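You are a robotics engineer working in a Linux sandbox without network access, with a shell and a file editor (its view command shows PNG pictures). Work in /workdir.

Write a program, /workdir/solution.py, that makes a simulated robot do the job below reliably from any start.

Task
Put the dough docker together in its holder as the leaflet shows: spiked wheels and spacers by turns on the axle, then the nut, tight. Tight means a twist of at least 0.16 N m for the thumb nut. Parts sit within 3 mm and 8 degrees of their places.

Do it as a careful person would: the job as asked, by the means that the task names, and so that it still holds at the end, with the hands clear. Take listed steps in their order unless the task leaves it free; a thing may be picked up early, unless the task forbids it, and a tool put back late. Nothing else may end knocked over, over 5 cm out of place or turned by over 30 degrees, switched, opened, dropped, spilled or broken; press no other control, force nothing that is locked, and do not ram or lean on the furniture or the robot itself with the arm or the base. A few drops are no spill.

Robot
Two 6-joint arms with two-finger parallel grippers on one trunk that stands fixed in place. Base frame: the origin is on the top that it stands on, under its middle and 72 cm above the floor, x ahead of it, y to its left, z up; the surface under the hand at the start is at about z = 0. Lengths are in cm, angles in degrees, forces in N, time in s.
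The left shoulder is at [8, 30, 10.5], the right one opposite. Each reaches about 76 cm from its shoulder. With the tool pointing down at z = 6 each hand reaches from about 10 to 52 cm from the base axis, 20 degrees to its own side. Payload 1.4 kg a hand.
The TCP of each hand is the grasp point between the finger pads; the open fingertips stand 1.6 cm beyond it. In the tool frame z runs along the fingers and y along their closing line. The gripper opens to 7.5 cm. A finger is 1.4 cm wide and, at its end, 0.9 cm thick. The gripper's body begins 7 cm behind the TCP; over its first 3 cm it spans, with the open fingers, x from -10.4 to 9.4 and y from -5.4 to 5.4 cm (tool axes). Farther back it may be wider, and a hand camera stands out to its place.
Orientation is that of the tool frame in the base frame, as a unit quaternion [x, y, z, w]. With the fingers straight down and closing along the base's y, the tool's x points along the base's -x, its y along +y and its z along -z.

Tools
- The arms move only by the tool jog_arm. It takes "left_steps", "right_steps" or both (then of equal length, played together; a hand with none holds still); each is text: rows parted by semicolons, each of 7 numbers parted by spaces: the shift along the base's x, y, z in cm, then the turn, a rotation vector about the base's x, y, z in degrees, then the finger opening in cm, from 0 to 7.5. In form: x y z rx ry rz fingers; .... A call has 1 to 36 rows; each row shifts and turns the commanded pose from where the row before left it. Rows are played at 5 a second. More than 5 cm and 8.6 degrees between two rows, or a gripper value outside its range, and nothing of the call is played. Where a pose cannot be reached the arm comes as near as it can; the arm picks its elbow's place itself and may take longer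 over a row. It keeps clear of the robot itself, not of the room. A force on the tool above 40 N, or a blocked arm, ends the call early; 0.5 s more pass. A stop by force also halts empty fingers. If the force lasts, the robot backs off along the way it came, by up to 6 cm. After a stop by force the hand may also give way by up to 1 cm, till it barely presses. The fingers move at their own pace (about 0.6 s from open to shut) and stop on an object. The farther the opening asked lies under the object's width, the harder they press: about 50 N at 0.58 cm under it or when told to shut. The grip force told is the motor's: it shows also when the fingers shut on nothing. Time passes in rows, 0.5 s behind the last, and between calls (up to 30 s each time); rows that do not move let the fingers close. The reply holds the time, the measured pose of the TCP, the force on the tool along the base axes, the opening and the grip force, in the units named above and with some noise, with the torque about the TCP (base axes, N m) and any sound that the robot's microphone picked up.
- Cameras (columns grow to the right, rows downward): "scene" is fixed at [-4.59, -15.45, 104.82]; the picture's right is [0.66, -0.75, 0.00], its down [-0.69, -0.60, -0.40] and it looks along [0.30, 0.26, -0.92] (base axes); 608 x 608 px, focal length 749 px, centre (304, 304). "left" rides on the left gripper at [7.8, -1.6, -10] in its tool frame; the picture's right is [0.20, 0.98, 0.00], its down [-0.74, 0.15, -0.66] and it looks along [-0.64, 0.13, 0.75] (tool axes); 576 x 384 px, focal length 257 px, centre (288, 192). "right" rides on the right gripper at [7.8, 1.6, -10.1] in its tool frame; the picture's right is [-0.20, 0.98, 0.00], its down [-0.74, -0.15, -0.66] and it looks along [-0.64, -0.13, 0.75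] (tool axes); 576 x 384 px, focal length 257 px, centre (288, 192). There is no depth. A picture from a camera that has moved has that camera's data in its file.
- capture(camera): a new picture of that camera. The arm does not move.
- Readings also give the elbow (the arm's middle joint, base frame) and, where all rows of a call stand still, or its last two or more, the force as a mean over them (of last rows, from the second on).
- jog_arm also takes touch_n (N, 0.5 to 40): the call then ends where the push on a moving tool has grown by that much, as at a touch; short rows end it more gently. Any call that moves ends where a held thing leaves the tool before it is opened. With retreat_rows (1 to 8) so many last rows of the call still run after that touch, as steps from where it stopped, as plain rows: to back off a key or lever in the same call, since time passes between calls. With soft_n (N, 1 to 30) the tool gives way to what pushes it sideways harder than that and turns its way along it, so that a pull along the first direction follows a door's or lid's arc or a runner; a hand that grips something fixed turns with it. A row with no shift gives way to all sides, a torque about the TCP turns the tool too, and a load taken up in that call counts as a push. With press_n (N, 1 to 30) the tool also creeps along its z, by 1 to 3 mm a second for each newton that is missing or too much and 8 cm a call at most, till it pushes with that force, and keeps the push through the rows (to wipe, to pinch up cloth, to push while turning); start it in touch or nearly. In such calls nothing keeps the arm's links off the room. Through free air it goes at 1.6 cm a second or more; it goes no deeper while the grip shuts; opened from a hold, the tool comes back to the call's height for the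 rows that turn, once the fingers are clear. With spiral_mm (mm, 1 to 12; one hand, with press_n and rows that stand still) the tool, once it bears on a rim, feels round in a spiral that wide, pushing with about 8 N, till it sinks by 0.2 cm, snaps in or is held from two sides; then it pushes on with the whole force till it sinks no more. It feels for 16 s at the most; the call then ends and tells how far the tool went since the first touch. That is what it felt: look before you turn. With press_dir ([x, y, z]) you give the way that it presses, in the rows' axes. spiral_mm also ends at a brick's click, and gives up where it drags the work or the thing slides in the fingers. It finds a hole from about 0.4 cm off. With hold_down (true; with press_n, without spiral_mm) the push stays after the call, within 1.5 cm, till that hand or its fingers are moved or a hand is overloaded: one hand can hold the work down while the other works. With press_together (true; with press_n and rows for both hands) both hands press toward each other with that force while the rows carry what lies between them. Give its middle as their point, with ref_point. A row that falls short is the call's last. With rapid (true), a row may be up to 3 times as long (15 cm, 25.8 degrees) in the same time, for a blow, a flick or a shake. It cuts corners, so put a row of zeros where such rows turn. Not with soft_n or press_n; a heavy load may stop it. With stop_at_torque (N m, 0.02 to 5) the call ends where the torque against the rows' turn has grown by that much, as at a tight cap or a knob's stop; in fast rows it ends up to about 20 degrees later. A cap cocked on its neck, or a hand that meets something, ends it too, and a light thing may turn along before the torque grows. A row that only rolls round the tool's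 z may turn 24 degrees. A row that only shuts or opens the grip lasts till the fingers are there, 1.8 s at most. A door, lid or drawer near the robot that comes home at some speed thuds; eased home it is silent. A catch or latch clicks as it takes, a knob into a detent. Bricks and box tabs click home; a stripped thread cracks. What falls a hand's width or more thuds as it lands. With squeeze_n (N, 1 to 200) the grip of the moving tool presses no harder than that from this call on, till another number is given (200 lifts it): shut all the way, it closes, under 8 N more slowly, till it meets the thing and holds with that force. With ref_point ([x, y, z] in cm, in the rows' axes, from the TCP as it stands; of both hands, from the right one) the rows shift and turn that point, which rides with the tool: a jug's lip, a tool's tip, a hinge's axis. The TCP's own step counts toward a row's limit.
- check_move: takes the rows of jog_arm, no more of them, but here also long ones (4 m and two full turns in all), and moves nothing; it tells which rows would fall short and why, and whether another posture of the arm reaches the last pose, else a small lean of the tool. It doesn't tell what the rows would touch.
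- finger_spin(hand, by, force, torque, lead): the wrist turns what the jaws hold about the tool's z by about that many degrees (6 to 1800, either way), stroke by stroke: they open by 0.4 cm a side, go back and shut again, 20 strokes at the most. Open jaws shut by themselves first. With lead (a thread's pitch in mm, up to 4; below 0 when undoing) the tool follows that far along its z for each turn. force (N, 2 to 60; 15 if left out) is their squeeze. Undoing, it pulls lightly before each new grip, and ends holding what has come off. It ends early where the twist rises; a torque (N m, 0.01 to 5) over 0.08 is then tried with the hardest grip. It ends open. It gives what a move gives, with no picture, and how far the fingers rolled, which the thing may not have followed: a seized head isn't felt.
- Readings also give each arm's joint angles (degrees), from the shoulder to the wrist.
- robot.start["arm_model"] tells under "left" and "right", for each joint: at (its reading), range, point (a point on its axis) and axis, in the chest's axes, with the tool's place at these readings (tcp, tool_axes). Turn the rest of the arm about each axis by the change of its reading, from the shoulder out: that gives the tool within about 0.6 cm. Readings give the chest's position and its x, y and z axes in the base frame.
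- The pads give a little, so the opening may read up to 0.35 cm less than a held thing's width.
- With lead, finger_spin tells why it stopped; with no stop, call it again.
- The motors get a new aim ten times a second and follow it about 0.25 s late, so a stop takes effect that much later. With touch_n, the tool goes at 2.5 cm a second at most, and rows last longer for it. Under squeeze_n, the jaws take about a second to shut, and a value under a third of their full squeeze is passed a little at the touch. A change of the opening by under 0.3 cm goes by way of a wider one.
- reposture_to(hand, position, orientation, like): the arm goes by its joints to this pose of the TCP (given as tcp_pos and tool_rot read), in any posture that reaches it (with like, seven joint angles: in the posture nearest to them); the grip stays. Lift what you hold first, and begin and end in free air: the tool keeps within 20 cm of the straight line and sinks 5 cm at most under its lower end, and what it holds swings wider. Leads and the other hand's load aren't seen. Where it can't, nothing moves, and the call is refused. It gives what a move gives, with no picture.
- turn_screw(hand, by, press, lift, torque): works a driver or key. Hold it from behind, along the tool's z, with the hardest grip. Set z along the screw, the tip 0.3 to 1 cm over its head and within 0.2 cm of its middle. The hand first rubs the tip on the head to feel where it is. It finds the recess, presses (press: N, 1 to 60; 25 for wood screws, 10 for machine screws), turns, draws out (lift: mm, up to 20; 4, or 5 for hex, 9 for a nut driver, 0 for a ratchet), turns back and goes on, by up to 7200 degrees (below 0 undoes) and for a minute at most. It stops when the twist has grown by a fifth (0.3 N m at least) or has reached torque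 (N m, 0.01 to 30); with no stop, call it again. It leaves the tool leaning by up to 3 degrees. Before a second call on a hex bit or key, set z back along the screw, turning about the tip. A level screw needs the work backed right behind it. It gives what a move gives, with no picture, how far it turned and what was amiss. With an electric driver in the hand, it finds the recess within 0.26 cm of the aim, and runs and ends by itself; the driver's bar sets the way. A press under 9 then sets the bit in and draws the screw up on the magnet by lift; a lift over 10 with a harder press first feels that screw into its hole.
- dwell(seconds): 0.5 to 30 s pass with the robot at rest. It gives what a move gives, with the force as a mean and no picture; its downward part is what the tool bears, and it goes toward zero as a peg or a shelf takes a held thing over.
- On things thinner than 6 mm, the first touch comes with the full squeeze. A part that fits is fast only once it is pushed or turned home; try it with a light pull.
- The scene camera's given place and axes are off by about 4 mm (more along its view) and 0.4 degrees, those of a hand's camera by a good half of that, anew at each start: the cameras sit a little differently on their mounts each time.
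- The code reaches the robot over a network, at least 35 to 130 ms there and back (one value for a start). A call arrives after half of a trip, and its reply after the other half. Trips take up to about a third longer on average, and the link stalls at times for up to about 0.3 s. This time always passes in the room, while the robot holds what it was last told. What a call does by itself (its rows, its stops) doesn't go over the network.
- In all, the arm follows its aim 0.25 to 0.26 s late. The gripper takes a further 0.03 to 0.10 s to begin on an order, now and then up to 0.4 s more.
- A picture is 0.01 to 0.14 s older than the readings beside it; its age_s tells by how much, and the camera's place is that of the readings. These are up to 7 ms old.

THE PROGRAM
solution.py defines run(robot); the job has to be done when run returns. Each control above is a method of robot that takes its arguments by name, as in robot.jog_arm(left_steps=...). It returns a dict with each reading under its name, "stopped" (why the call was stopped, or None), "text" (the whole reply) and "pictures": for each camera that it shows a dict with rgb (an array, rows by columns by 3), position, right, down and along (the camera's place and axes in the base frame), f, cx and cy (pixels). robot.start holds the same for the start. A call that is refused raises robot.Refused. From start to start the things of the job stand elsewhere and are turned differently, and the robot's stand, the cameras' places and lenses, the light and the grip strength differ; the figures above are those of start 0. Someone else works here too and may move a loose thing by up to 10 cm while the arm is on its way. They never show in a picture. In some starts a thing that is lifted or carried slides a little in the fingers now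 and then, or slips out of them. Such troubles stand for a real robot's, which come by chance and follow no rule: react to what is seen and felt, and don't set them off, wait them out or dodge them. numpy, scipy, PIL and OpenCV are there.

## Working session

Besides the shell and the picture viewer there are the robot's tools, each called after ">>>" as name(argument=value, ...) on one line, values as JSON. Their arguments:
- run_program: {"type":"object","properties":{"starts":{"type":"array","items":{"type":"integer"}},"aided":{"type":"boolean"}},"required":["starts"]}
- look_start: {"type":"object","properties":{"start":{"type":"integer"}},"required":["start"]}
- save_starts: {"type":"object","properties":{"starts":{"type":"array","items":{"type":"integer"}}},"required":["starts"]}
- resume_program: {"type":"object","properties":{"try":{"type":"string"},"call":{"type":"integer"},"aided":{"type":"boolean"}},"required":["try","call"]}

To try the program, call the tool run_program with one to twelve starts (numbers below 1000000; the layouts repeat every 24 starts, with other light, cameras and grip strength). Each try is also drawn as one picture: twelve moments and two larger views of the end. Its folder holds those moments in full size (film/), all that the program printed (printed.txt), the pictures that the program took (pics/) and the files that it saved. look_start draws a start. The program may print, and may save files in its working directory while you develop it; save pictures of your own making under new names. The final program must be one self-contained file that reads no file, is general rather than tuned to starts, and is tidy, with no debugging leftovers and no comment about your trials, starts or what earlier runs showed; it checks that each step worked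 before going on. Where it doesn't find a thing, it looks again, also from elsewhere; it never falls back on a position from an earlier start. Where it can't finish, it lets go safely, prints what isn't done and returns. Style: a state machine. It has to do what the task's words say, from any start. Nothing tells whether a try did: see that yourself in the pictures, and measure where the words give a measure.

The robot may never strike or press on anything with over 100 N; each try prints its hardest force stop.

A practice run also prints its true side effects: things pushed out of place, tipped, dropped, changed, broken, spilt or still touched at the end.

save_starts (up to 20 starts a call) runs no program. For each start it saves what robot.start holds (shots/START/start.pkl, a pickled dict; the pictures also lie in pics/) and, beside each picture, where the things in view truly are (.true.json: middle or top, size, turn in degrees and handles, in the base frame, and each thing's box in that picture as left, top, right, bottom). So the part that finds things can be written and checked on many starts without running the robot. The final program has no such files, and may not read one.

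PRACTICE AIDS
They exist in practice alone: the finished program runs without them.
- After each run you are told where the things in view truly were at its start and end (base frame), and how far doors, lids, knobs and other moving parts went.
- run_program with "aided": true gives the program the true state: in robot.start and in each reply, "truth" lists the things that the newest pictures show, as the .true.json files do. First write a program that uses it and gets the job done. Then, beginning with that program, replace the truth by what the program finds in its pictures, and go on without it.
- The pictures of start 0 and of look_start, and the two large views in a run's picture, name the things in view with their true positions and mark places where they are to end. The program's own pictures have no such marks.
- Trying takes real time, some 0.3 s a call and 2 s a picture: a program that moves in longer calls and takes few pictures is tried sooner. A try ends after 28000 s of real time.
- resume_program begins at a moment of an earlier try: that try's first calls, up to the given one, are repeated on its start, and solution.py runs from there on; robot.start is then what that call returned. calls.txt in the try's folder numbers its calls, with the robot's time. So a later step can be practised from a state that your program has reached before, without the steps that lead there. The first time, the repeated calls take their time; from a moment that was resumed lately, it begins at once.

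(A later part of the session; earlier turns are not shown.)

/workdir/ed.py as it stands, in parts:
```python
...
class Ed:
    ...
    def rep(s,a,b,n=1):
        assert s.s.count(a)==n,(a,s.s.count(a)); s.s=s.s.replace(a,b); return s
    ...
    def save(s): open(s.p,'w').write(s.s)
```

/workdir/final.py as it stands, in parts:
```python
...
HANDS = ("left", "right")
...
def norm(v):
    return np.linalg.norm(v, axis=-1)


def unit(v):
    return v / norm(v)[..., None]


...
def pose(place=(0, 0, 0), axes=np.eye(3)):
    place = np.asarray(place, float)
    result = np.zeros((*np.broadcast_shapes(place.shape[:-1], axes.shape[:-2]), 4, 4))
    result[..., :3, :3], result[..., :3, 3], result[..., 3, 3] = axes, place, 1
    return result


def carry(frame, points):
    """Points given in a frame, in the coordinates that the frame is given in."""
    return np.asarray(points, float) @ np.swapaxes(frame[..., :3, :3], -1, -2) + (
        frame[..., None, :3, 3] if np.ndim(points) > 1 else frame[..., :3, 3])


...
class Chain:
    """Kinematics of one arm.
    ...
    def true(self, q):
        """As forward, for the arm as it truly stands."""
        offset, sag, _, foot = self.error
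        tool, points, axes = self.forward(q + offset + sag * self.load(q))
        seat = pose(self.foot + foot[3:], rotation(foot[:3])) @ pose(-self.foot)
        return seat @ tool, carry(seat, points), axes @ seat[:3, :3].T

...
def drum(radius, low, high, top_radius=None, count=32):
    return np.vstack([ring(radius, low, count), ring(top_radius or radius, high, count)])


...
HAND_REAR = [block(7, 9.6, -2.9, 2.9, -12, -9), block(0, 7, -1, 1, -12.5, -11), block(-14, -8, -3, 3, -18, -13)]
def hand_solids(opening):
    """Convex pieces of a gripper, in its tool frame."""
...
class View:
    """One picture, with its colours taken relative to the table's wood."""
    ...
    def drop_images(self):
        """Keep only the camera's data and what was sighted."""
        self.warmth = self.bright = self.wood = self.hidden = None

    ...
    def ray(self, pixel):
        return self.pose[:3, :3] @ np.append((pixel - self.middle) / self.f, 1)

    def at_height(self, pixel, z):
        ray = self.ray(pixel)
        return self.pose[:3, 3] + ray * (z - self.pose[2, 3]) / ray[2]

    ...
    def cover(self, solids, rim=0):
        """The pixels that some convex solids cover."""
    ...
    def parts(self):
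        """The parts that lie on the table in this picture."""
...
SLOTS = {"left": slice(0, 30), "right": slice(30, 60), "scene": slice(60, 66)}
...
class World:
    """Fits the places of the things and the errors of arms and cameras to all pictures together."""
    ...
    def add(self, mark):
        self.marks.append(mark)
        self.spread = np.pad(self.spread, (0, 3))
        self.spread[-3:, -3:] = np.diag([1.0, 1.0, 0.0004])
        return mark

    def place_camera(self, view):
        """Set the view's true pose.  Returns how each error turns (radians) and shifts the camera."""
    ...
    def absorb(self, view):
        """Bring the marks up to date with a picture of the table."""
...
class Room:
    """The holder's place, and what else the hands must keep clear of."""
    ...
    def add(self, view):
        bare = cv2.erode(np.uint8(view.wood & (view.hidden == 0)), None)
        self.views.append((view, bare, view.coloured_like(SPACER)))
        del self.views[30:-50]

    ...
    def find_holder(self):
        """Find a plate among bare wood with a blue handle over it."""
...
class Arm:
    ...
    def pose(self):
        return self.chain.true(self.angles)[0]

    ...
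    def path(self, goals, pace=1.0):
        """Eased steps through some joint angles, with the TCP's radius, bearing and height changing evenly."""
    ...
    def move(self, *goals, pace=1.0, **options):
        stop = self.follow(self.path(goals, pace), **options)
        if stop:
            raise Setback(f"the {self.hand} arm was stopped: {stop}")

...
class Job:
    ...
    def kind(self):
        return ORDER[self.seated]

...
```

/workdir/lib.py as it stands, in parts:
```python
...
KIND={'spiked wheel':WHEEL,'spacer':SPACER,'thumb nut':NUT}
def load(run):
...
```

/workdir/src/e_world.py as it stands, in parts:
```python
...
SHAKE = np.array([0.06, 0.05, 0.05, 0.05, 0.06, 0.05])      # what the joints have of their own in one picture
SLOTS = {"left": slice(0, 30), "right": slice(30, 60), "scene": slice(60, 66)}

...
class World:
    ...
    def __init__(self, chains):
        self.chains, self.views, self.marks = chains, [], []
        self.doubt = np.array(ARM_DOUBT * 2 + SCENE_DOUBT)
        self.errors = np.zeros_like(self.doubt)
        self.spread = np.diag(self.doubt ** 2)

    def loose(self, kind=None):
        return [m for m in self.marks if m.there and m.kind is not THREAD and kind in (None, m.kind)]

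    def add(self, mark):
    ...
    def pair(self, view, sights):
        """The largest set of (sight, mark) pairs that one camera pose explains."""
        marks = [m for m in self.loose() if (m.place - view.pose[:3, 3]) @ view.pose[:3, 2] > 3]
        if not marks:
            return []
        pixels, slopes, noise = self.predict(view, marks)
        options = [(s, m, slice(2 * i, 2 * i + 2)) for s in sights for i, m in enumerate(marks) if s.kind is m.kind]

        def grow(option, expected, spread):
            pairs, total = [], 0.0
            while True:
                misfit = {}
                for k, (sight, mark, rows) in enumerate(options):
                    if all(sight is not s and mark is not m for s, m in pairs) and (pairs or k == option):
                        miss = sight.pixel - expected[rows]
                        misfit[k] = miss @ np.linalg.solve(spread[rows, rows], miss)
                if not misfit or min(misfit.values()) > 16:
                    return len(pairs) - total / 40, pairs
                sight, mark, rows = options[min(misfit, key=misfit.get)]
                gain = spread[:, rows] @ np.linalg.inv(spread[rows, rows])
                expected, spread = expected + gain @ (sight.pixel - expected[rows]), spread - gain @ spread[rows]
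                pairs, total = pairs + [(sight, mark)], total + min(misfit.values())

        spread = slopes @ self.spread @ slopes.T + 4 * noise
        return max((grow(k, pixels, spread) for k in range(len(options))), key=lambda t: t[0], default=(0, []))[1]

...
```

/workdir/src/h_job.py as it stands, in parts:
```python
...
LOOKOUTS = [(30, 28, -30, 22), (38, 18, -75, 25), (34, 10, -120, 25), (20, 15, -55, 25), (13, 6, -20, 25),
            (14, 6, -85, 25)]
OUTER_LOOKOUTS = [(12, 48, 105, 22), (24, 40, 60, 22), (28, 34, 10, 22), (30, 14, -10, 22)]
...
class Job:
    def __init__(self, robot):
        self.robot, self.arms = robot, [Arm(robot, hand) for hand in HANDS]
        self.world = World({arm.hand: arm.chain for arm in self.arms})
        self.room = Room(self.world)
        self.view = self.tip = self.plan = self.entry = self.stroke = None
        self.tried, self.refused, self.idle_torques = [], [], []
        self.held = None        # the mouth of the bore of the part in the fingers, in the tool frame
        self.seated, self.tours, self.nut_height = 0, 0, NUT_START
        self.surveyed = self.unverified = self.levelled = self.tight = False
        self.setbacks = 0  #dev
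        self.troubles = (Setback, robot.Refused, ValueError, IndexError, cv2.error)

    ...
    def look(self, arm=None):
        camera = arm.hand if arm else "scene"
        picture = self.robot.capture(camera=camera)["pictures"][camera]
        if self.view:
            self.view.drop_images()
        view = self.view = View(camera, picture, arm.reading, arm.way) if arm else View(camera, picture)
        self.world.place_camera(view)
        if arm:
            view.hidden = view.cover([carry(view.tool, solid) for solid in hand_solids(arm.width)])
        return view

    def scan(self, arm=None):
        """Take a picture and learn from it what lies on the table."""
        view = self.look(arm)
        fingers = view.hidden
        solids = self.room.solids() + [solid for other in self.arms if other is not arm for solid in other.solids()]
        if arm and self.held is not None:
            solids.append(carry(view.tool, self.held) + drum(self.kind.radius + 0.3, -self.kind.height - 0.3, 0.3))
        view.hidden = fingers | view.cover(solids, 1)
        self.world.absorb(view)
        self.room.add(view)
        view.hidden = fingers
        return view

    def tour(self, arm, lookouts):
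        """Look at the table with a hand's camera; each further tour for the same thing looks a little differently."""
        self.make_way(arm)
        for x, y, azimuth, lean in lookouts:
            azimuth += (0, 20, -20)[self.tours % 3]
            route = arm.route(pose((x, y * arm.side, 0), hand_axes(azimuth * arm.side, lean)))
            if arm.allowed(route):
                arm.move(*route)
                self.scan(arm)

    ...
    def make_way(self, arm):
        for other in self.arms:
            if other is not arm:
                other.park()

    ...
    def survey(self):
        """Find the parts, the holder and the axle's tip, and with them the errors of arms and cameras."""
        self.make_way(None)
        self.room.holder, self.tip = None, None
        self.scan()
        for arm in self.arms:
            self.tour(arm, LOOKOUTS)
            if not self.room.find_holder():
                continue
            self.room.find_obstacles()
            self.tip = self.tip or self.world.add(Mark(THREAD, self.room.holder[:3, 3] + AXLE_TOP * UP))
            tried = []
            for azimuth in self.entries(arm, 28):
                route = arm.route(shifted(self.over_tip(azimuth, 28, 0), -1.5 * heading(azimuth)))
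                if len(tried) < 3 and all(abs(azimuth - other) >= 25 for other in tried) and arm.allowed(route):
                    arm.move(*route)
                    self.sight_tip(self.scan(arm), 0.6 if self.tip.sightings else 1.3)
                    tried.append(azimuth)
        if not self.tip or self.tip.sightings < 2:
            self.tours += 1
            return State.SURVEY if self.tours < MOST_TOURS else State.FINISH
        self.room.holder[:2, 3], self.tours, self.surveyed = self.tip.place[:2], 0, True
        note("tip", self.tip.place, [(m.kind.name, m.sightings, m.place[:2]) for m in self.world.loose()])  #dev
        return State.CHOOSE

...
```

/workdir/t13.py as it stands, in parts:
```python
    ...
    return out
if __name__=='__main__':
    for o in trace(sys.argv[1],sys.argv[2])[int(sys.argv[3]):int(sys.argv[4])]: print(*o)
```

```bash
cd /workdir; sed -n 290,545p src/h_job.py; cat devhead.py devtail.py build.py lib.py exp_survey2.py
```

```text
        mark, view = self.plan.mark, self.scan(self.plan.arm)
        sight = next((sight for sight in view.sights if sight.mark is mark), None) or view.measure(mark.kind, place, 8)
        note("   located %.2f" % sight.fit, sight.mark is not None, sight.pixel - view.pixels(place))  #dev
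        if sight.fit > FAIR_FIT:
            return view.at_height(sight.pixel, mark.kind.height / 2)
        shows = sample(view.coloured_like(mark.kind), view.pixels(place + ring(0.7 * mark.kind.core))).mean() > 0.6
        mark.there = mark.there and (shows or not self.room.in_sight(view.pose[None, :3, 3], place)[0])
        if not mark.there:
            raise Setback(f"the {mark.kind.name} is not where it was")
        self.plan.direct = False
        return place

    def grasp(self):
        """Come down over the part, correcting by sight, and take it."""
        plan, arm, kind = self.plan, self.plan.arm, self.kind

        def around(place, above):
            return shifted(grasp_pose(place, plan.azimuth, plan.lean), above * UP)

        self.tried.append(plan)
        place = plan.mark.place
        arm.move(*arm.route(around(place, 0)), arm.solve(around(place, 7)))
        place = self.locate(place)
        arm.move(*arm.descent(around(place, 2.2)))
        place = self.locate(place)
        arm.settle(around(place, 2.2), 0.12)
        grasp = around(place, -0.15)
        arm.move(arm.solve(grasp), learn=False)
        note("   down", (grasp - arm.pose)[:3, 3], turn_between(arm.pose, grasp), arm.force)  #dev
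        if 0.15 < (arm.pose - grasp)[2, 3] < 0.6:
            arm.shift(((grasp - arm.pose)[2, 3] - 0.1) * UP, learn=False)
            note("   down", (grasp - arm.pose)[:3, 3], turn_between(arm.pose, grasp), arm.force)  #dev
        if (arm.pose - grasp)[2, 3] > 0.45:
            raise Setback(f"the fingers do not get down beside the {kind.name}")
        arm.grip(0, squeeze_n=SQUEEZE)
        plan.mark.there = False
        if not self.well_gripped():
            raise Setback(f"the fingers close to {arm.width} cm on the {kind.name}")
        bore = (place + (arm.pose - grasp)[:3, 3]) * [1, 1, 0] + kind.rim * UP
        if plan.direct:
            view = self.look(arm)
            bore = view.at_height(self.sight_bore(view, bore), kind.rim)
        self.held, self.tours = carry(np.linalg.inv(arm.pose), bore), 0
        note("   held", self.held, "yaw", wrapped(plan.mark.yaw - plan.azimuth, 30), (grasp - arm.pose)[:3, 3])  #dev
        return State.THREAD if plan.direct else State.SET_DOWN

    def line_up(self, aside):
        """Bring the held part over the tip by sight.  Returns where its bore's mouth is when it lies on the tip."""
        arm, axes = self.plan.arm, hand_axes(self.entry, self.plan.lean)
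        for _ in range(3):
            view = self.scan(arm)
            tip, bore = self.sight_tip(view), self.sight_held(view)
            goal = (self.tip.place if tip is None else tip) + aside + self.kind.rim * UP
            note("   miss", goal - bore)  #dev
            arm.settle(pose(goal + HOVER * UP - axes @ self.held, axes), 0.07, self.held)
            if norm((goal - bore)[:2]) < 0.2:
                break
        return goal

    def thread(self):
        """Carry the part to the axle and put it over the tip."""
        arm, lean = self.plan.arm, self.plan.lean
        for self.entry in self.entries(arm, lean)[:12]:
            over = self.over_tip(self.entry, lean, HOVER)
            route = arm.route(over) + arm.descent(over)
            if arm.allowed(route + [arm.solve(shifted(over, -8 * UP))]):
                break
            note("   entry refused", self.entry, arm.verdict[:150])  #dev
        else:
            return State.SET_DOWN
        note("   entry", self.entry)  #dev
        self.unverified, self.levelled, self.nut_height = True, False, NUT_START
        arm.move(*route)
        for ahead, left in PROBES:
            goal = self.line_up(ahead * heading(self.entry) + left * heading(self.entry + 90))
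            arm.shift(goal - 0.8 * UP - carry(arm.pose, self.held), pace=0.5, learn=False)
            sunk = (goal - (self.sight_held(self.look(arm)) if self.kind is NUT else carry(arm.pose, self.held)))[2]
            note("   sunk %.2f" % sunk, goal - carry(arm.pose, self.held), arm.force, arm.aim - arm.angles)  #dev
            if sunk > (0.22 if self.kind is NUT else 0.5):     # the nut soon meets the thread, and is then fast on it
                return State.LOWER
            arm.move(arm.solve(shifted(arm.pose, 2 * UP)), *arm.descent(self.over_tip(self.entry, lean, HOVER)))
        return State.SET_DOWN

    def lower(self):
        """Take the part down the axle as far as the hand can go, and let go."""
        arm = self.plan.arm
        underside = carry(arm.pose, self.held)[2] - self.kind.rim
        goal = max(SEATS[self.seated] + 0.25, AXLE_TOP - 5)
        if self.kind is not NUT:
            arm.shift((goal - underside) * UP, pace=0.6, learn=False)
        note("   low", carry(arm.pose, self.held)[2] - self.kind.rim - goal, arm.force)  #dev
        arm.grip(self.kind.opening)
        self.held = None
        return State.VERIFY

    def verify(self):
        """Look at the stack, and count the part that was due if it is there."""
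        arm, handle = self.plan.arm, bearing(self.room.holder[:3, 0])
        azimuths = AZIMUTHS[np.abs(wrapped(AZIMUTHS - handle)) < 125]
        shares, tried = [], []
        for azimuth in sorted(azimuths, key=lambda a: abs(wrapped(a - bearing(self.tip.place - arm.chain.foot)))):
            if all(abs(azimuth - other) >= 30 for other in tried):
                tried.append(azimuth)
                arm.move(*arm.route(pose(self.tip.place - 5 * heading(azimuth), hand_axes(azimuth, 22))))
                view = self.scan(arm)
                shares.append(self.seat_share(view))
                note("   share %.2f" % shares[-1])  #dev
                if abs(np.mean(shares) - 0.5) > 0.25 or len(shares) == 3:
                    break
        if np.mean(shares) > 0.5:
            self.room.stack_top = SEATS[self.seated + 1]
            if self.kind is NUT:
                return State.SCREW
            self.seated, self.unverified = self.seated + 1, False
            return State.CHOOSE
        if not self.levelled and self.sight_tip(view) is None:
            return State.LEVEL
        self.unverified = False
        return State.LOOK_ROUND

    def level(self):
        """A part may be stuck askew on the tip: nudge it level with the fingertips, so that it slides down."""
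        arm, self.levelled = self.plan.arm, True
        arm.opening = 0.9 * self.kind.radius
        for azimuth in bearing(self.tip.place - arm.chain.foot) + np.array([-30, 30]):
            over = self.over_tip(azimuth, NUT_LEAN, 3)
            arm.move(*arm.route(over), arm.solve(over))
            arm.shift(-2.6 * UP, pace=0.5, learn=False)
        return State.VERIFY

    def set_down(self):
        """Lay the part on a free spot, to be taken anew."""
        arm, spots = self.plan.arm, GRID[::8, ::8].reshape(-1, 3)
        free = self.room.level_gaps(spots, spots)
        merit = free.clip(max=8) - abs(norm(spots - arm.chain.foot) - 28) / 5 - norm(spots - arm.pose[:3, 3]) / 20
        for spot in spots[np.argsort(-merit)[:15]]:
            turns = np.arange(-60, 61, 15)
            places = grasp_pose(spot, bearing(spot - arm.chain.foot) + turns, self.plan.lean)
            place = places[np.argmax(self.room.clearance(places, self.kind.opening)[1] - abs(turns) / 200)]
            place = shifted(place, 0.1 * UP)
            route = arm.route(place) + arm.descent(place)
            if arm.allowed(route):
                arm.move(*route, learn=False)
                arm.grip(self.kind.opening)
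                self.held, self.unverified = None, False
                arm.shift(7 * UP)
                self.scan(arm)
                return State.CHOOSE
        raise Setback(f"there is no spot to lay the {self.kind.name} on")

    def around_nut(self, azimuth, underside):
        return shifted(grasp_pose(self.tip.place, azimuth, NUT_LEAN), np.multiply.outer(underside + 0.2, UP))

    def swing(self, azimuth, underside, step=7.0, **options):
        """Take the hand round the axle to an azimuth.  Returns why it was stopped, if it was."""
        arm = self.plan.arm
        turn = wrapped(azimuth - bearing(-arm.pose[:3, 0]))
        path = arm.solve(self.around_nut(azimuth - turn * (1 - eased(abs(turn) / step)[:, 0]), underside))
        return arm.follow(np.vstack([arm.angles, path]), **options)

    def sight_nut(self, underside):
        """How high the underside of the nut on the axle is."""
        view, middle = self.look(self.plan.arm), self.tip.place * [1, 1, 0] + (underside + NUT.height / 2) * UP
        sight = view.measure(NUT, middle, 10)
        seen = view.plumb(sight.pixel, middle)[2] - NUT.height / 2
        note("   nut %.2f seen %.2f fit %.2f" % (underside, seen, sight.fit), [(t['centre'], t['yaw'], t['tilt']) for t in self.robot.truth if t['name'] == 'thumb nut'])  #dev
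        return seen if sight.fit > 0.5 else underside

    def grip_nut(self, squeeze):
        self.plan.arm.grip(0, squeeze_n=squeeze)
        if not self.well_gripped():
            raise Setback("the fingers do not find the nut on the axle")

    def screw(self):
        """Run the nut down in strokes round the axle, with so light a grip that it slips once the nut is seated."""
        arm = self.plan.arm
        turns = bearing(self.tip.place - arm.chain.foot) + np.arange(-65, 66, 5.0)
        fine = np.all([arm.reaches(self.around_nut(turns, z)) for z in (NUT_START + 0.5, NUT_SEAT - 0.5)], 0)
        turns = turns[ndimage.binary_propagation(np.arange(len(turns)) == len(turns) // 2, mask=fine)]
        first, last = self.stroke = turns[-1], turns[0]
        start, arm.opening = self.around_nut(turns.mean(), self.nut_height), NUT.opening
        note("   strokes", first, last)  #dev
        arm.move(*arm.route(start), *arm.descent(shifted(start, 2 * UP)))
        arm.move(arm.solve(start))
        for _ in range(45):
            arm.opening = NUT.opening
            self.swing(first, self.nut_height)
            self.nut_height = (self.nut_height + self.sight_nut(self.nut_height)) / 2
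            self.grip_nut(12)
            stop = self.swing(last, self.nut_height - 0.17, learn=False, stop_at_torque=0.15)
            note("      torque %.2f" % arm.torque, stop and stop[:18], arm.width, arm.force)  #dev
            if not stop and arm.torque < 0.2:
                self.idle_torques.append(arm.torque)
            elif self.nut_height < NUT_SEAT + 0.45:
                return State.TIGHTEN
            self.nut_height -= 0.04
        raise Setback("the nut does not run down")

    def tighten(self):
        """Twist the seated nut on in small steps until it bears the twist at rest."""
        arm, last = self.plan.arm, self.stroke[1]
        friction = np.median(self.idle_torques) if self.idle_torques else 0.15
        for squeeze in (24, 24, 24, 28, 32, 36):
            arm.opening = NUT.opening
            self.swing(last + 45, NUT_SEAT)
            underside = self.sight_nut(NUT_SEAT)
            self.grip_nut(squeeze)
            for azimuth in last + np.arange(40, -1, -5):
                self.swing(azimuth, NUT_SEAT - 0.05, learn=False)
                note("      twist %.2f - %.2f" % (arm.torque, friction), arm.width, arm.force)  #dev
                if arm.torque - friction > TWIST:
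                    arm.grip(NUT.opening)
                    self.tight = abs(underside - NUT_SEAT) < 0.45
                    return State.FINISH
        raise Setback("the nut does not get tight")

    def recover(self):
        """Keep only a part that is well held and clear of the axle; else let go and see how things stand."""
        if not self.surveyed:
            return State.SURVEY
        if self.plan:
            arm = self.plan.arm
            if self.held is not None and not arm.lost and self.well_gripped():
                offset = carry(arm.pose, self.held) - self.kind.rim * UP - self.tip.place
                if norm(offset[:2]) > 0.6 or offset[2] > (0.3 if self.kind is NUT else -0.4):
                    return State.SET_DOWN
            arm.grip(self.kind.opening)
            self.held = None
            if self.unverified:
                return State.VERIFY
            arm.move(*arm.route(arm.pose))
            self.scan(arm)
        return State.LOOK_ROUND

    def finish(self):
        """Let go, take the hands away and tell what is left to do."""
        if self.held is not None:
            with suppress(*self.troubles):
                self.set_down()
        for arm in self.arms:
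            with suppress(*self.troubles):
                arm.grip(max(arm.opening, self.kind.opening))
                arm.park()
        if self.tight:
            print("done: all parts are on the axle and the nut is tight")
        else:
            left = ", ".join(kind.name for kind in ORDER[self.seated:])
            print(f"not done: {left} still to be fitted, and the nut to be tightened")
        return State.DONE


def run(robot):
    Job(robot).run()

import sys, pickle, time, traceback, resource
np.set_printoptions(precision=2, suppress=True, linewidth=220)
def note(*a): print(*a)
LIMIT = 6000
class Spy:
    def __init__(s, robot):
        s.robot, s.start, s.Refused, s.log, s.n, s.t0, s.count = robot, robot.start, robot.Refused, [('start', robot.start)], 0, time.time(), {}
        s.truth = {}; s.last = robot.start
    def __getattr__(s, name):
        def call(**kw):
            if time.time() - s.t0 > LIMIT: raise TimeoutError
            t = time.time(); r = getattr(s.robot, name)(**kw); s.n += 1
            c = s.count.setdefault(name, [0, 0.]); c[0] += 1; c[1] += time.time() - t
            if 'time' in r: s.last = r
            if name == 'capture':
                kw = dict(kw, tag=s.n, read={k: v for k, v in s.last.items() if k not in ('pictures', 'text', 'truth')})
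                s.truth = r.get('truth', [])
            if name != 'check_move': s.log.append((name, kw, r))
            return r
        return call

NAMES = {'wheel': 'spiked wheel', 'spacer': 'spacer', 'nut': 'thumb nut'}
_look = Job.look
def look(self, arm=None):
    v = _look(self, arm); spy = self.robot; v.n = spy.n; spy.log[-1][1].update(way=v.way, reading=v.q, pose=v.pose, tool=v.tool, held=self.held, tip=None if self.tip is None else self.tip.place, seated=self.seated, holder=self.room.holder)
    for p in spy.log[-1][2]['pictures'].values(): p['png'] = cv2.imencode('.png', p.pop('rgb'))[1]
    if spy.truth and self.seated < 10 and self.tip is not None:
        ts = [t for t in spy.truth if t['name'] == NAMES[self.kind.name] and t['centre'][2] > 1.2 and t['centre'][2] > SEATS[self.seated] - .3]
        odd = [t for t in spy.truth if t['name'] in NAMES.values() and (3 < t["tilt"] < 177 or 1 < t['centre'][2] < 2.5) and t not in ts]
        print('   [%d' % spy.n, v.camera, [(t['centre'], t['tilt']) for t in ts], '' if self.held is None else carry(v.tool, self.held) - self.tip.place, ['ODD', [(t['name'], t['centre'], t['tilt']) for t in odd]] if odd else '', ']')
    else: print('   [%d' % spy.n, v.camera, ']')
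    return v
Job.look = look
def run(robot):
    out = sys.stdout; sys.stdout = open('out.txt', 'w', buffering=1); spy = Spy(robot); job = Job(spy)
    try: job.run()
    except Exception: traceback.print_exc(file=sys.stdout)
    finally:
        s = 'MB %d ' % (resource.getrusage(resource.RUSAGE_SELF).ru_maxrss // 1024) + 'seated %d tight %s setbacks %d real %.0f cpu %.0f sim %s %s' % (job.seated, job.tight, job.setbacks, time.time() - spy.t0, time.process_time(), spy.last['time'], {k: (a, round(b)) for k, (a, b) in spy.count.items()})
        print(s); print(s, file=out); pickle.dump(spy.log, open('log.pkl', 'wb'))
import glob,sys,re
src=''.join(open(f).read() for f in sorted(glob.glob('/workdir/src/[a-z]_*.py')))
clean=''.join(l for l in src.splitlines(True) if not l.rstrip().endswith('#dev'))
open('/workdir/final.py','w').write(clean)
if len(sys.argv)>1 and sys.argv[1]=='final': open('/workdir/solution.py','w').write(clean)
else:
    head=open('/workdir/devhead.py').read(); tail=open('/workdir/devtail.py').read()
    open('/workdir/solution.py','w').write(src+head+tail)
import numpy as np, pickle, sys, glob, time
note=print
for f in sorted(glob.glob('/workdir/src/[a-f]_*.py')): exec(open(f).read())
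np.set_printoptions(precision=2,suppress=True,linewidth=200)
KIND={'spiked wheel':WHEEL,'spacer':SPACER,'thumb nut':NUT}
def load(run):
    L=pickle.load(open(f'/workdir/runs/{run}/log.pkl','rb')); st=L[0][1]
    chest=pose(st['chest position'],np.array(st['chest axes']).T); C={h:Chain(st['arm_model'][h],chest) for h in HANDS}
    V=[];T={}
    for e in L:
        if e[0]=='capture':
            c=e[1]['camera']; p=e[2]['pictures'][c]
            v=View(c,p,None if c=='scene' else np.array(e[1]['read'][c+'_joint angles'])[C[c].joints],np.zeros(6)); v.tag=e[1]['tag']; v.rgb=p['rgb']; v.read=e[1]['read']; v.truth=e[2].get('truth',[]); V.append(v)
            for t in v.truth:
                if t['name'] in KIND: T[tuple(t['centre'])]=t
    return st,C,V,list(T.values())
def load2(run):
    L=pickle.load(open(glob.glob(f'/workdir/runs/{run}*/log.pkl')[0],'rb')); V={}
    for e in L:
        if e[0]=='capture':
            k=e[1]; c=k['camera']; p=e[2]['pictures'][c]
            if 'png' in p: p['rgb']=cv2.imdecode(p['png'],1)
            v=View(c,p,k['reading'],k['way']); v.pose=k['pose']; v.tool=k['tool']; v.rgb=p['rgb']; v.k=k; v.truth=e[2].get('truth',[])
            if c!='scene': v.width=k['read'][c+'_grip_width']; v.hidden=v.cover([carry(v.tool,s) for s in hand_solids(v.width)])
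            V[k['tag']]=v
    return V
def crop(v,c,w,h,z,pts=()):
    c=np.round(c).astype(int); im=cv2.resize(np.pad(v.rgb,((300,300),(300,300),(0,0)))[c[1]+300-h:c[1]+300+h,c[0]+300-w:c[0]+300+w],None,fx=z,fy=z,interpolation=cv2.INTER_CUBIC)
    for p in pts:
        p=((p-c+[w+.5,h+.5])*z).astype(int)
        if 0<=p[0]<im.shape[1] and 0<=p[1]<im.shape[0]: im[p[1],p[0]]=(0,255,0)
    return im

def run(robot):
    out = sys.stdout; sys.stdout = open('out.txt', 'w', buffering=1); spy = Spy(robot); job = Job(spy)
    try:
        state = job.survey()
        T = {}
        for e in spy.log:
            for t in (e[1] if e[0] == 'start' else e[2]).get('truth', []): T[t['name'], tuple(np.round(t['centre'][:2]))] = t
        sys.stdout = out
        print(state, 'tip', job.tip and job.tip.place, job.tip and job.tip.sightings, [l for l in open('out.txt') if l.startswith('holder')])
        print([(m.kind.name[0], m.sightings, min([np.array(t['centre'][:2]) - m.place[:2] for t in T.values() if t['name'] == NAMES[m.kind.name]], key=norm).round(1).tolist()) for m in job.world.loose()])
    except Exception: traceback.print_exc(file=out)
    finally: pickle.dump(spy.log, open('log.pkl', 'wb'))
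```

```bash
cd /workdir; cat > t23.py <<'EOF'
import sys
from lib import *
def replay(run, verbose=True, upto=99):
    L=pickle.load(open(glob.glob(f'/workdir/runs/{run}*/log.pkl')[0],'rb')); st=L[0][1]
    chest=pose(st['chest position'],np.array(st['chest axes']).T); C={h:Chain(st['arm_model'][h],chest) for h in HANDS}
    W=World(C); R=Room(W)
    T={}
    for e in L:
        for t in (e[1] if e[0]=='start' else e[2]).get('truth',[]):
            if t['name'] in KIND: T[t['name'],tuple(np.round(t['centre'][:2]))]=t
    T=list(T.values())
    if verbose: print([(t['name'][:2],t['centre'][:2]) for t in T])
    n=0; VV=[]
    for e in L:
        if e[0]!='capture': continue
        k=e[1]; c=k['camera']; p=e[2]['pictures'][c]
        if 'png' in p: p['rgb']=cv2.imdecode(p['png'],1)
        v=View(c,p,k['reading'],k['way']); v.rgb=p['rgb']; W.place_camera(v); v.truth=e[2].get('truth',[])
        solids=R.solids()
        for h in HANDS:
            q=np.array(k['read'][h+'_joint angles'])[C[h].joints]; w=k['read'][h+'_grip_width']
            tool,points,_=C[h].true(q)
            if h==c: v.hidden=v.cover([carry(v.tool,s) for s in hand_solids(w)])
            else:
                solids=solids+[np.vstack([end + drum(5, -5, 5, count=8) for end in ends]) for ends in zip(points, points[1:])]+[carry(tool, solid) for solid in hand_solids(w) + HAND_REAR]
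        v.hidden=v.hidden|v.cover(solids,1)
        if verbose:
            S=v.parts()
            print(k['tag'],c,'sights',[(s.kind.name[0],round(s.fit,2),v.at_height(s.pixel,s.kind.height/2)[:2].round(1).tolist()) for s in S])
        W.absorb(v); R.add(v); VV.append(v)
        if verbose:
            print('    paired',[(s.kind.name[0],W.marks.index(s.mark)) for s in v.sights])
            print('    marks',[(i,m.kind.name[0],m.sightings,int(m.there),m.place[:2].round(1).tolist()) for i,m in enumerate(W.marks)])
            print('    err', (W.errors/W.doubt)[SLOTS[c]].round(1))
        n+=1
        if n>=upto: break
    return W,R,T,VV
if __name__=='__main__':
    W,R,T,VV=replay(sys.argv[1])
    import vt
    ims=[cv2.resize(v.rgb,(576,384)) for v in VV]
    while len(ims)%3: ims.append(ims[0]*0)
    from PIL import Image
    Image.fromarray(np.vstack([np.hstack(ims[i:i+3]) for i in range(0,min(9,len(ims)),3)])).save('v/rep.png')
EOF
python t23.py 043_start1013
```

```text
[('sp', [14.6, 10.4]), ('sp', [8.9, 3.8]), ('sp', [16.2, 22.1]), ('sp', [12.0, -12.5]), ('sp', [33.4, 12.0]), ('sp', [31.7, -9.9]), ('sp', [30.3, 29.5]), ('sp', [16.4, -7.3]), ('sp', [42.3, 11.9]), ('th', [38.6, -10.1])]
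3 scene sights [('w', np.float64(0.91), [14.2, 11.1]), ('s', np.float64(0.92), [8.5, 4.4]), ('s', np.float64(0.92), [11.4, -11.9]), ('s', np.float64(0.92), [15.9, -6.6]), ('s', np.float64(0.92), [31.2, -9.2]), ('s', np.float64(0.67), [45.7, -1.7]), ('n', np.float64(0.94), [38.0, -9.4])]
    paired [('w', 0), ('s', 1), ('s', 2), ('s', 3), ('s', 4), ('n', 5)]
    marks [(0, 'w', 0, 1, [14.2, 11.1]), (1, 's', 0, 1, [8.5, 4.4]), (2, 's', 0, 1, [11.4, -11.9]), (3, 's', 0, 1, [15.9, -6.6]), (4, 's', 0, 1, [31.2, -9.2]), (5, 'n', 0, 1, [38.0, -9.4])]
    err [-0.  0.  0.  0.  0.  0.]
6 left sights [('w', np.float64(0.85), [32.4, 12.4]), ('w', np.float64(0.84), [40.8, 12.6])]
    paired [('w', 0), ('w', 6)]
    marks [(0, 'w', 1, 1, [15.3, 11.1]), (1, 's', 0, 1, [9.6, 4.4]), (2, 's', 0, 1, [12.6, -12.0]), (3, 's', 0, 1, [17.1, -6.8]), (4, 's', 0, 1, [32.5, -9.4]), (5, 'n', 0, 1, [39.4, -9.5]), (6, 'w', 0, 1, [33.7, 11.7])]
    err [ 0.6  0.3  0.7  2.1 -1.  -0.4  0.   0.1  0.4  0.1 -0.   0.  -0.1  0.  -0.  -0.  -0.  -0.   0.   0.1 -0.1 -0.8 -0.1 -0.1  0.1 -0.2 -0.  -0.2 -0.1 -0.1]
9 left sights [('w', np.float64(0.81), [34.9, 12.7]), ('s', np.float64(0.87), [6.6, -10.4]), ('s', np.float64(0.65), [34.5, -5.3])]
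    paired [('w', 6), ('s', 4)]
    marks [(0, 'w', 1, 1, [16.0, 11.4]), (1, 's', 0, 1, [10.3, 4.7]), (2, 's', 0, 1, [13.4, -11.6]), (3, 's', 0, 1, [17.9, -6.4]), (4, 's', 1, 1, [33.3, -8.9]), (5, 'n', 0, 1, [40.3, -9.1]), (6, 'w', 1, 1, [33.2, 10.3])]
    err [ 1.9 -0.3  1.   2.3 -1.2  1.   0.  -1.3  0.5  0.1 -0.1  0.  -0.2  0.3 -0.4 -0.  -0.   0.  -0.1  0.  -0.4 -1.8 -0.3 -0.  -0.4  0.4  0.1  0.3  0.4  0.8]
12 left sights [('w', np.float64(0.6), [0.3, 7.8]), ('s', np.float64(0.91), [3.5, -11.4]), ('s', np.float64(0.89), [22.4, -10.7]), ('s', np.float64(0.63), [31.2, -3.6]), ('n', np.float64(0.88), [29.8, -9.3])]
    paired [('n', 7)]
    marks [(0, 'w', 1, 1, [16.2, 11.6]), (1, 's', 0, 1, [10.5, 4.9]), (2, 's', 0, 1, [13.7, -11.5]), (3, 's', 0, 1, [18.2, -6.3]), (4, 's', 1, 1, [33.6, -8.8]), (5, 'n', 0, 1, [40.6, -9.0]), (6, 'w', 1, 1, [33.5, 10.4]), (7, 'n', 0, 1, [30.1, -9.2])]
    err [ 1.9 -0.3  0.9  2.2 -1.2  1.   0.  -1.3  0.5  0.1 -0.1  0.  -0.2  0.3 -0.3 -0.  -0.   0.  -0.1 -0.  -0.4 -1.8 -0.3 -0.  -0.4  0.3  0.   0.3  0.4  0.7]
15 left sights [('w', np.float64(0.71), [24.1, 14.6]), ('s', np.float64(0.83), [4.4, -10.2]), ('s', np.float64(0.85), [8.8, -4.5]), ('s', np.float64(0.75), [22.5, -4.9])]
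    paired [('w', 8), ('s', 9), ('s', 10)]
    marks [(0, 'w', 1, 1, [16.4, 11.6]), (1, 's', 0, 1, [10.6, 4.9]), (2, 's', 0, 1, [13.8, -11.5]), (3, 's', 0, 0, [18.3, -6.2]), (4, 's', 1, 0, [33.8, -8.8]), (5, 'n', 0, 1, [40.7, -8.9]), (6, 'w', 1, 0, [33.6, 10.4]), (7, 'n', 0, 1, [30.3, -9.2]), (8, 'w', 0, 1, [24.2, 14.6]), (9, 's', 0, 1, [4.5, -10.3]), (10, 's', 0, 1, [8.9, -4.5])]
    err [ 1.8 -0.3  0.9  2.2 -1.2  1.   0.  -1.2  0.5  0.1 -0.1  0.  -0.2  0.3 -0.3 -0.  -0.   0.  -0.1 -0.  -0.4 -1.7 -0.2 -0.  -0.3  0.3  0.   0.3  0.3  0.7]
18 left sights [('w', np.float64(0.83), [25.3, 33.4]), ('w', np.float64(0.72), [26.9, -46.3]), ('w', np.float64(0.78), [27.0, 15.8]), ('w', np.float64(0.71), [34.4, 15.6]), ('s', np.float64(0.77), [23.9, -3.9]), ('n', np.float64(0.8), [29.0, -3.4])]
    paired [('w', 11), ('w', 12), ('w', 13)]
    marks [(0, 'w', 1, 1, [16.4, 11.6]), (1, 's', 0, 1, [10.7, 4.9]), (2, 's', 0, 1, [13.9, -11.4]), (3, 's', 0, 0, [18.4, -6.2]), (4, 's', 1, 0, [33.9, -8.7]), (5, 'n', 0, 1, [40.8, -8.9]), (6, 'w', 1, 0, [33.7, 10.4]), (7, 'n', 0, 1, [30.4, -9.2]), (8, 'w', 0, 0, [24.2, 14.6]), (9, 's', 0, 1, [4.6, -10.3]), (10, 's', 0, 1, [9.0, -4.6]), (11, 'w', 0, 1, [25.3, 33.3]), (12, 'w', 0, 1, [27.0, 15.8]), (13, 'w', 0, 1, [34.4, 15.6])]
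    err [ 1.8 -0.3  0.9  2.2 -1.2  1.   0.  -1.2  0.5  0.1 -0.1  0.  -0.2  0.3 -0.3 -0.  -0.   0.  -0.1 -0.  -0.4 -1.7 -0.2 -0.  -0.3  0.4  0.   0.3  0.3  0.7]
21 left sights [('s', np.float64(0.85), [5.9, -6.7]), ('s', np.float64(0.85), [10.1, -1.7]), ('n', np.float64(0.66), [-15.7, -35.7]), ('n', np.float64(0.65), [-15.7, -35.6]), ('n', np.float64(0.85), [-3.5, -37.3]), ('n', np.float64(0.76), [28.4, -1.4])]
    paired [('s', 14), ('s', 15)]
    marks [(0, 'w', 1, 1, [16.5, 11.7]), (1, 's', 0, 1, [10.7, 4.9]), (2, 's', 0, 1, [13.9, -11.4]), (3, 's', 0, 0, [18.4, -6.2]), (4, 's', 1, 0, [33.9, -8.7]), (5, 'n', 0, 1, [40.9, -8.9]), (6, 'w', 1, 0, [33.7, 10.4]), (7, 'n', 0, 1, [30.4, -9.2]), (8, 'w', 0, 0, [24.3, 14.6]), (9, 's', 0, 0, [4.6, -10.3]), (10, 's', 0, 0, [9.0, -4.6]), (11, 'w', 0, 1, [25.3, 33.3]), (12, 'w', 0, 1, [27.1, 15.8]), (13, 'w', 0, 1, [34.4, 15.6]), (14, 's', 0, 1, [6.0, -6.8]), (15, 's', 0, 1, [10.1, -1.7])]
    err [ 1.8 -0.3  0.9  2.2 -1.2  1.   0.  -1.2  0.5  0.1 -0.1  0.  -0.2  0.3 -0.3 -0.  -0.   0.  -0.1 -0.  -0.3 -1.7 -0.2 -0.  -0.3  0.3  0.   0.3  0.3  0.7]
25 right sights [('s', np.float64(0.92), [32.8, -8.5]), ('n', np.float64(0.94), [39.8, -9.1])]
    paired [('n', 7), ('s', 14)]
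    marks [(0, 'w', 1, 1, [16.1, 12.3]), (1, 's', 0, 1, [10.4, 5.6]), (2, 's', 0, 1, [13.6, -10.6]), (3, 's', 0, 0, [18.0, -5.4]), (4, 's', 1, 0, [33.4, -7.9]), (5, 'n', 0, 1, [40.3, -8.0]), (6, 'w', 1, 0, [33.1, 10.9]), (7, 'n', 1, 1, [30.1, -8.0]), (8, 'w', 0, 0, [24.1, 15.5]), (9, 's', 0, 0, [4.9, -9.1]), (10, 's', 0, 0, [9.1, -3.5]), (11, 'w', 0, 1, [26.6, 35.3]), (12, 'w', 0, 1, [28.1, 17.0]), (13, 'w', 0, 1, [35.8, 16.9]), (14, 's', 1, 1, [6.5, -5.4]), (15, 's', 0, 1, [10.6, -0.5])]
    err [ 0.8  0.4  1.   3.2 -1.2 -0.9  0.   0.1  0.5  0.2 -0.  -0.  -0.1  0.  -0.  -0.1 -0.  -0.  -0.   0.1  0.2 -1.1  0.2 -0.1  0.2  0.2  0.   0.2 -0.2 -0.1]
28 right sights [('w', np.float64(0.72), [18.5, 36.7]), ('n', np.float64(0.89), [29.9, -9.5])]
    paired [('n', 7)]
    marks [(0, 'w', 1, 1, [16.6, 11.9]), (1, 's', 0, 1, [10.9, 5.2]), (2, 's', 0, 1, [14.1, -11.1]), (3, 's', 0, 0, [18.6, -5.9]), (4, 's', 1, 0, [34.1, -8.4]), (5, 'n', 0, 1, [41.1, -8.6]), (6, 'w', 1, 0, [33.8, 10.8]), (7, 'n', 2, 1, [30.6, -9.0]), (8, 'w', 0, 0, [24.6, 15.2]), (9, 's', 0, 0, [5.0, -9.5]), (10, 's', 0, 0, [9.4, -3.9]), (11, 'w', 0, 1, [26.3, 34.8]), (12, 'w', 0, 1, [28.1, 16.7]), (13, 'w', 0, 1, [35.7, 16.6]), (14, 's', 1, 1, [6.5, -6.2]), (15, 's', 0, 1, [10.7, -1.2])]
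    err [ 1.3  0.3  1.2  2.6 -0.8  0.1  0.  -0.5  0.6  0.1 -0.   0.  -0.2  0.2 -0.3 -0.1 -0.   0.  -0.1  0.3  0.2 -1.3  0.4 -0.2  0.1 -0.1 -0.1 -0.1 -0.1  0.2]
31 right sights [('w', np.float64(0.64), [2.5, 13.7]), ('w', np.float64(0.74), [22.5, 29.0]), ('s', np.float64(0.91), [5.1, -5.9])]
    paired [('s', 14)]
    marks [(0, 'w', 1, 1, [17.2, 11.6]), (1, 's', 0, 1, [11.5, 4.9]), (2, 's', 0, 0, [14.7, -11.6]), (3, 's', 0, 0, [19.2, -6.3]), (4, 's', 1, 0, [34.8, -8.9]), (5, 'n', 0, 1, [41.8, -9.0]), (6, 'w', 1, 0, [34.5, 10.5]), (7, 'n', 2, 1, [31.2, -9.5]), (8, 'w', 0, 0, [25.1, 14.8]), (9, 's', 0, 0, [5.4, -10.1]), (10, 's', 0, 0, [9.8, -4.4]), (11, 'w', 0, 0, [26.0, 33.7]), (12, 'w', 0, 0, [27.9, 16.0]), (13, 'w', 0, 0, [35.4, 15.9]), (14, 's', 2, 1, [6.7, -6.8]), (15, 's', 0, 0, [10.9, -1.7])]
    err [ 1.3  0.1  1.   2.3 -0.3 -0.   0.  -0.2  0.6  0.2 -0.  -0.  -0.2  0.1 -0.1 -0.  -0.  -0.  -0.2 -0.4  0.3 -1.5  0.2 -0.3  0.2  0.1 -0.   0.3 -0.2  0. ]
34 right sights [('w', np.float64(0.75), [8.1, 8.0]), ('w', np.float64(0.71), [9.8, 18.4]), ('w', np.float64(0.67), [22.4, 22.1]), ('s', np.float64(0.88), [23.8, -12.5]), ('n', np.float64(0.77), [29.2, -13.1])]
    paired [('w', 16), ('w', 17), ('s', 18)]
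    marks [(0, 'w', 1, 0, [17.3, 11.4]), (1, 's', 0, 0, [11.6, 4.7]), (2, 's', 0, 0, [14.8, -11.8]), (3, 's', 0, 0, [19.3, -6.5]), (4, 's', 1, 0, [35.0, -9.1]), (5, 'n', 0, 1, [42.0, -9.2]), (6, 'w', 1, 0, [34.8, 10.4]), (7, 'n', 2, 0, [31.4, -9.7]), (8, 'w', 0, 0, [25.3, 14.5]), (9, 's', 0, 0, [5.5, -10.3]), (10, 's', 0, 0, [9.9, -4.6]), (11, 'w', 0, 0, [26.0, 33.3]), (12, 'w', 0, 0, [27.8, 15.7]), (13, 'w', 0, 0, [35.3, 15.6]), (14, 's', 2, 1, [6.8, -6.9]), (15, 's', 0, 0, [11.0, -1.9]), (16, 'w', 0, 1, [8.3, 8.0]), (17, 'w', 0, 1, [10.0, 18.3]), (18, 's', 0, 1, [24.1, -12.6])]
    err [ 1.2  0.   0.9  2.4 -0.3 -0.1  0.  -0.2  0.5  0.2 -0.  -0.  -0.1  0.1 -0.1 -0.   0.  -0.  -0.1 -0.3  0.2 -1.4  0.1 -0.2  0.2  0.1  0.   0.3 -0.1  0. ]
37 right sights [('w', np.float64(0.61), [23.1, 21.2]), ('w', np.float64(0.71), [26.4, 6.4]), ('s', np.float64(0.89), [26.0, -13.5]), ('n', np.float64(0.88), [31.6, -13.7])]
    paired [('s', 18), ('w', 19), ('n', 20)]
    marks [(0, 'w', 1, 0, [17.3, 11.4]), (1, 's', 0, 0, [11.6, 4.6]), (2, 's', 0, 0, [14.8, -11.9]), (3, 's', 0, 0, [19.3, -6.6]), (4, 's', 1, 0, [35.0, -9.2]), (5, 'n', 0, 1, [42.0, -9.3]), (6, 'w', 1, 0, [34.7, 10.4]), (7, 'n', 2, 0, [31.4, -9.5]), (8, 'w', 0, 0, [25.1, 15.0]), (9, 's', 0, 0, [5.6, -9.5]), (10, 's', 0, 0, [10.0, -3.9]), (11, 'w', 0, 0, [26.5, 34.3]), (12, 'w', 0, 0, [28.1, 16.5]), (13, 'w', 0, 0, [35.6, 16.4]), (14, 's', 2, 1, [7.2, -5.9]), (15, 's', 0, 0, [11.3, -1.0]), (16, 'w', 0, 1, [8.0, 9.4]), (17, 'w', 0, 1, [9.8, 20.1]), (18, 's', 1, 1, [22.8, -11.8]), (19, 'w', 0, 1, [23.8, 6.9]), (20, 'n', 0, 1, [27.6, -12.0])]
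    err [ 1.3  0.9  1.6  1.5 -0.8  0.7  0.   0.1  0.8  0.1  0.1 -0.  -0.2  0.   0.   0.  -0.1  0.  -0.4  0.5  0.3 -2.  -0.6 -1.   0.7  0.4  0.3  0.4 -0.8 -0.5]
40 right sights [('w', np.float64(0.72), [8.2, 5.8]), ('w', np.float64(0.7), [9.9, 15.4]), ('n', np.float64(0.9), [-3.5, 40.8])]
    paired [('w', 21), ('w', 22)]
    marks [(0, 'w', 1, 0, [17.3, 11.5]), (1, 's', 0, 0, [11.6, 4.8]), (2, 's', 0, 0, [14.8, -11.7]), (3, 's', 0, 0, [19.4, -6.4]), (4, 's', 1, 0, [35.0, -9.0]), (5, 'n', 0, 1, [42.0, -9.2]), (6, 'w', 1, 0, [34.6, 10.5]), (7, 'n', 2, 0, [31.4, -9.4]), (8, 'w', 0, 0, [25.2, 15.2]), (9, 's', 0, 0, [5.7, -9.4]), (10, 's', 0, 0, [10.0, -3.8]), (11, 'w', 0, 0, [26.6, 34.6]), (12, 'w', 0, 0, [28.3, 16.7]), (13, 'w', 0, 0, [35.9, 16.6]), (14, 's', 2, 1, [7.3, -5.9]), (15, 's', 0, 0, [11.4, -0.9]), (16, 'w', 0, 0, [7.9, 9.5]), (17, 'w', 0, 1, [9.7, 20.2]), (18, 's', 1, 1, [22.9, -11.7]), (19, 'w', 0, 1, [23.9, 7.1]), (20, 'n', 0, 1, [27.7, -11.8]), (21, 'w', 0, 1, [8.1, 6.0]), (22, 'w', 0, 1, [9.9, 15.7])]
    err [ 1.4  0.9  1.6  1.5 -0.8  0.6  0.   0.1  0.8  0.1  0.1 -0.  -0.2  0.  -0.   0.1 -0.  -0.  -0.4  0.5  0.3 -2.1 -0.4 -0.9  0.7  0.4  0.3  0.5 -0.8 -0.4]
```

```bash
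cd /workdir; cp -r src src_c8; cat ed.py; python - <<'EOF'
from ed import Ed
e=Ed('e_world.py')
e.rep('''        options = [(s, m, slice(2 * i, 2 * i + 2)) for s in sights for i, m in enumerate(marks) if s.kind is m.kind]
''','''        options = [(s, m, slice(2 * i, 2 * i + 2)) for s in sights for i, m in enumerate(marks) if s.kind is m.kind
                   and norm(unit(view.ray(s.pixel)) - unit(m.place - view.pose[:3, 3])) < np.radians(MOST_SQUINT)]
''')
e.rep('''SLOTS = {''','''MOST_SQUINT = 16        # how far from its expected direction a camera may show a thing
SLOTS = {''')
e.save()
e=Ed('h_job.py')
e.rep('''        self.world = World({arm.hand: arm.chain for arm in self.arms})
        self.room = Room(self.world)
        self.view = self.tip = self.plan = self.entry = self.stroke = None
        self.tried, self.refused, self.idle_torques = [], [], []
''','''        self.world = self.room = self.tip = self.plan = self.entry = self.stroke = None
        self.recent, self.tried, self.refused, self.idle_torques = [], [], [], []
''')
e.rep('''        if self.view:
            self.view.drop_images()
        view = self.view = View(camera, picture, arm.reading, arm.way) if arm else View(camera, picture)
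''','''        view = View(camera, picture, arm.reading, arm.way) if arm else View(camera, picture)
        self.recent.append(view)
        if len(self.recent) > len(LOOKOUTS + OUTER_LOOKOUTS):
            self.recent.pop(0).drop_images()
''')
e.rep('''    def scan(self, arm=None):
        """Take a picture and learn from it what lies on the table."""
        view = self.look(arm)
        fingers = view.hidden
''','''    def scan(self, arm=None):
        return self.study(self.look(arm), arm)

    def study(self, view, arm):
        """Learn from a picture what lies on the table."""
        self.world.place_camera(view)
        fingers = view.hidden
''')
e.rep('''        self.make_way(arm)
        for x, y, azimuth, lean in lookouts:
''','''        self.make_way(arm)
        sights = {}
        for x, y, azimuth, lean in lookouts:
''')
e.rep('''                arm.move(*route)
                self.scan(arm)

    def sight_tip''','''                arm.move(*route)
                view = self.look(arm)
                sights[view] = view.parts()
        while sights:       # first the picture with the most known parts, as it is the hardest to misread
            view = max(sights, key=lambda v: len(self.world.pair(v, sights[v])))
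            del sights[self.study(view, arm)]

    def sight_tip''')
e.rep('''        self.make_way(None)
        self.room.holder, self.tip = None, None
        self.scan()
''','''        self.world = World({arm.hand: arm.chain for arm in self.arms})
        self.room, self.tip = Room(self.world), None
        self.make_way(None)
        self.scan()
''')
e.save()
EOF
grep -n "self.view\b" src/*.py dev*.py; ls runs | wc -l; ls runs/*/log.pkl | wc -l; du -sh runs
```

```text
import re
class Ed:
    def __init__(s,p): s.p='/workdir/src/'+p; s.s=open(s.p).read()
    def rep(s,a,b,n=1):
        assert s.s.count(a)==n,(a,s.s.count(a)); s.s=s.s.replace(a,b); return s
    def method(s,name,new):
        m=re.search(r'    def %s\(.*?(?=\n    def |\n    @property|\n    # ---|\n\n(def|class|@) ?|\Z)'%name,s.s,re.S)
        s.s=s.s[:m.start()]+new.strip('\n')+'\n'+s.s[m.end():]; return s
    def save(s): open(s.p,'w').write(s.s)
114
89
5.5G	runs
```

```bash
cd /workdir; python - <<'EOF'
from ed import Ed
e=Ed('e_world.py')
e.rep('''        self.spread = np.diag(self.doubt ** 2)

''','''        self.spread = np.diag(self.doubt ** 2)
        for chain in chains.values():
            chain.error = np.zeros_like(chain.error)

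''')
e.save()
EOF
cat > t24.py <<'EOF'
import sys
from lib import *
import lib
def replay(path, blind=False, seed=None):
    L=pickle.load(open(path,'rb')); st=L[0][1]
    chest=pose(st['chest position'],np.array(st['chest axes']).T); C={h:Chain(st['arm_model'][h],chest) for h in HANDS}
    caps=[e for e in L if e[0]=='capture']
    if len(caps)<7 or 'reading' not in caps[0][1] or caps[0][1]['camera']!='scene': return
    W=World(C); R=Room(W); T={}
    groups=[[caps[0]],[],[]]
    for e in caps[1:20]:
        c=e[1]['camera']
        if c=='scene': break
        g=groups[1] if c=='left' and not groups[2] else groups[2] if c=='right' else None
        if g is None: break
        if len(g)<6: g.append(e)
    for g in groups:
        for e in g:
            for t in e[2].get('truth',[]):
                if t['name'] in KIND: T[t['name'],tuple(np.round(t['centre'][:2]))]=t
    T=list(T.values())
    if not T: return
    rng=np.random.default_rng(seed)
    out=[]
    for g in groups:
        S={}
        for e in g:
            k=e[1]; c=k['camera']; p=e[2]['pictures'][c]
            if 'png' in p: p['rgb']=cv2.imdecode(p['png'],1)
            v=View(c,p,k['reading'],k['way']); v.k=k; W.place_camera(v)
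            if c!='scene': v.hidden=v.cover([carry(v.tool,s) for s in hand_solids(k['read'][c+'_grip_width'])])
            S[v]=v.parts()
        while S:
            v=max(S,key=lambda v:len(W.pair(v,S[v]))); n=len(W.pair(v,S[v])); del S[v]; k=v.k
            W.place_camera(v); solids=R.solids()
            for h in HANDS:
                if h!=v.camera:
                    q=np.array(k['read'][h+'_joint angles'])[C[h].joints]; w=k['read'][h+'_grip_width']
                    tool,points,_=C[h].true(q)
                    solids=solids+[np.vstack([end + drum(5, -5, 5, count=8) for end in ends]) for ends in zip(points, points[1:])]+[carry(tool, solid) for solid in hand_solids(w) + HAND_REAR]
            v.hidden=v.hidden|v.cover(solids,1)
            if blind and v.camera=='scene':
                m=cv2.resize(np.uint8(rng.random((8,8))<blind),v.hidden.shape[::-1],interpolation=0); v.hidden|=m
            W.absorb(v); R.add(v); out.append(str(n) if v.camera!='scene' else 'S%d'%len(W.marks))
        out.append('|')
    sc=[]
    lib.note=lambda *a: sc.append(a[1])
    R.find_holder()
    err=[min([norm(np.array(t['centre'][:2])-m.place[:2]) for t in T if KIND[t['name']] is m.kind]+[99]) for m in W.loose()]
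    print(path.split('/')[-2],''.join(out),'holder %.2f'%sc[0],'marks',len(err),'of',len(T),'median %.2f'%np.median(err),'bad',[(m.kind.name,m.sightings,m.place[:2].round().tolist(),round(float(e),1)) for m,e in zip(W.loose(),err) if e>1.5],'chi %.0f'%np.sum((W.errors/W.doubt)**2),flush=True)
if __name__=='__main__':
    blind=float(sys.argv[1])
    for r in sys.argv[2:]:
        for p in sorted(glob.glob(f'/workdir/runs/{r}*/log.pkl')): replay(p,blind,1)
EOF
export OMP_NUM_THREADS=1 OPENBLAS_NUM_THREADS=1; time (python t24.py 0 043 041 039 038 037 > v/a.txt 2>&1 & python t24.py 0 040 036 035 034 033 > v/b.txt 2>&1; wait); cat v/a.txt v/b.txt
```

```text
Still running in the background as job /tmp/bash_jobs.1000/2f75193175e9 (pid 8438).
```

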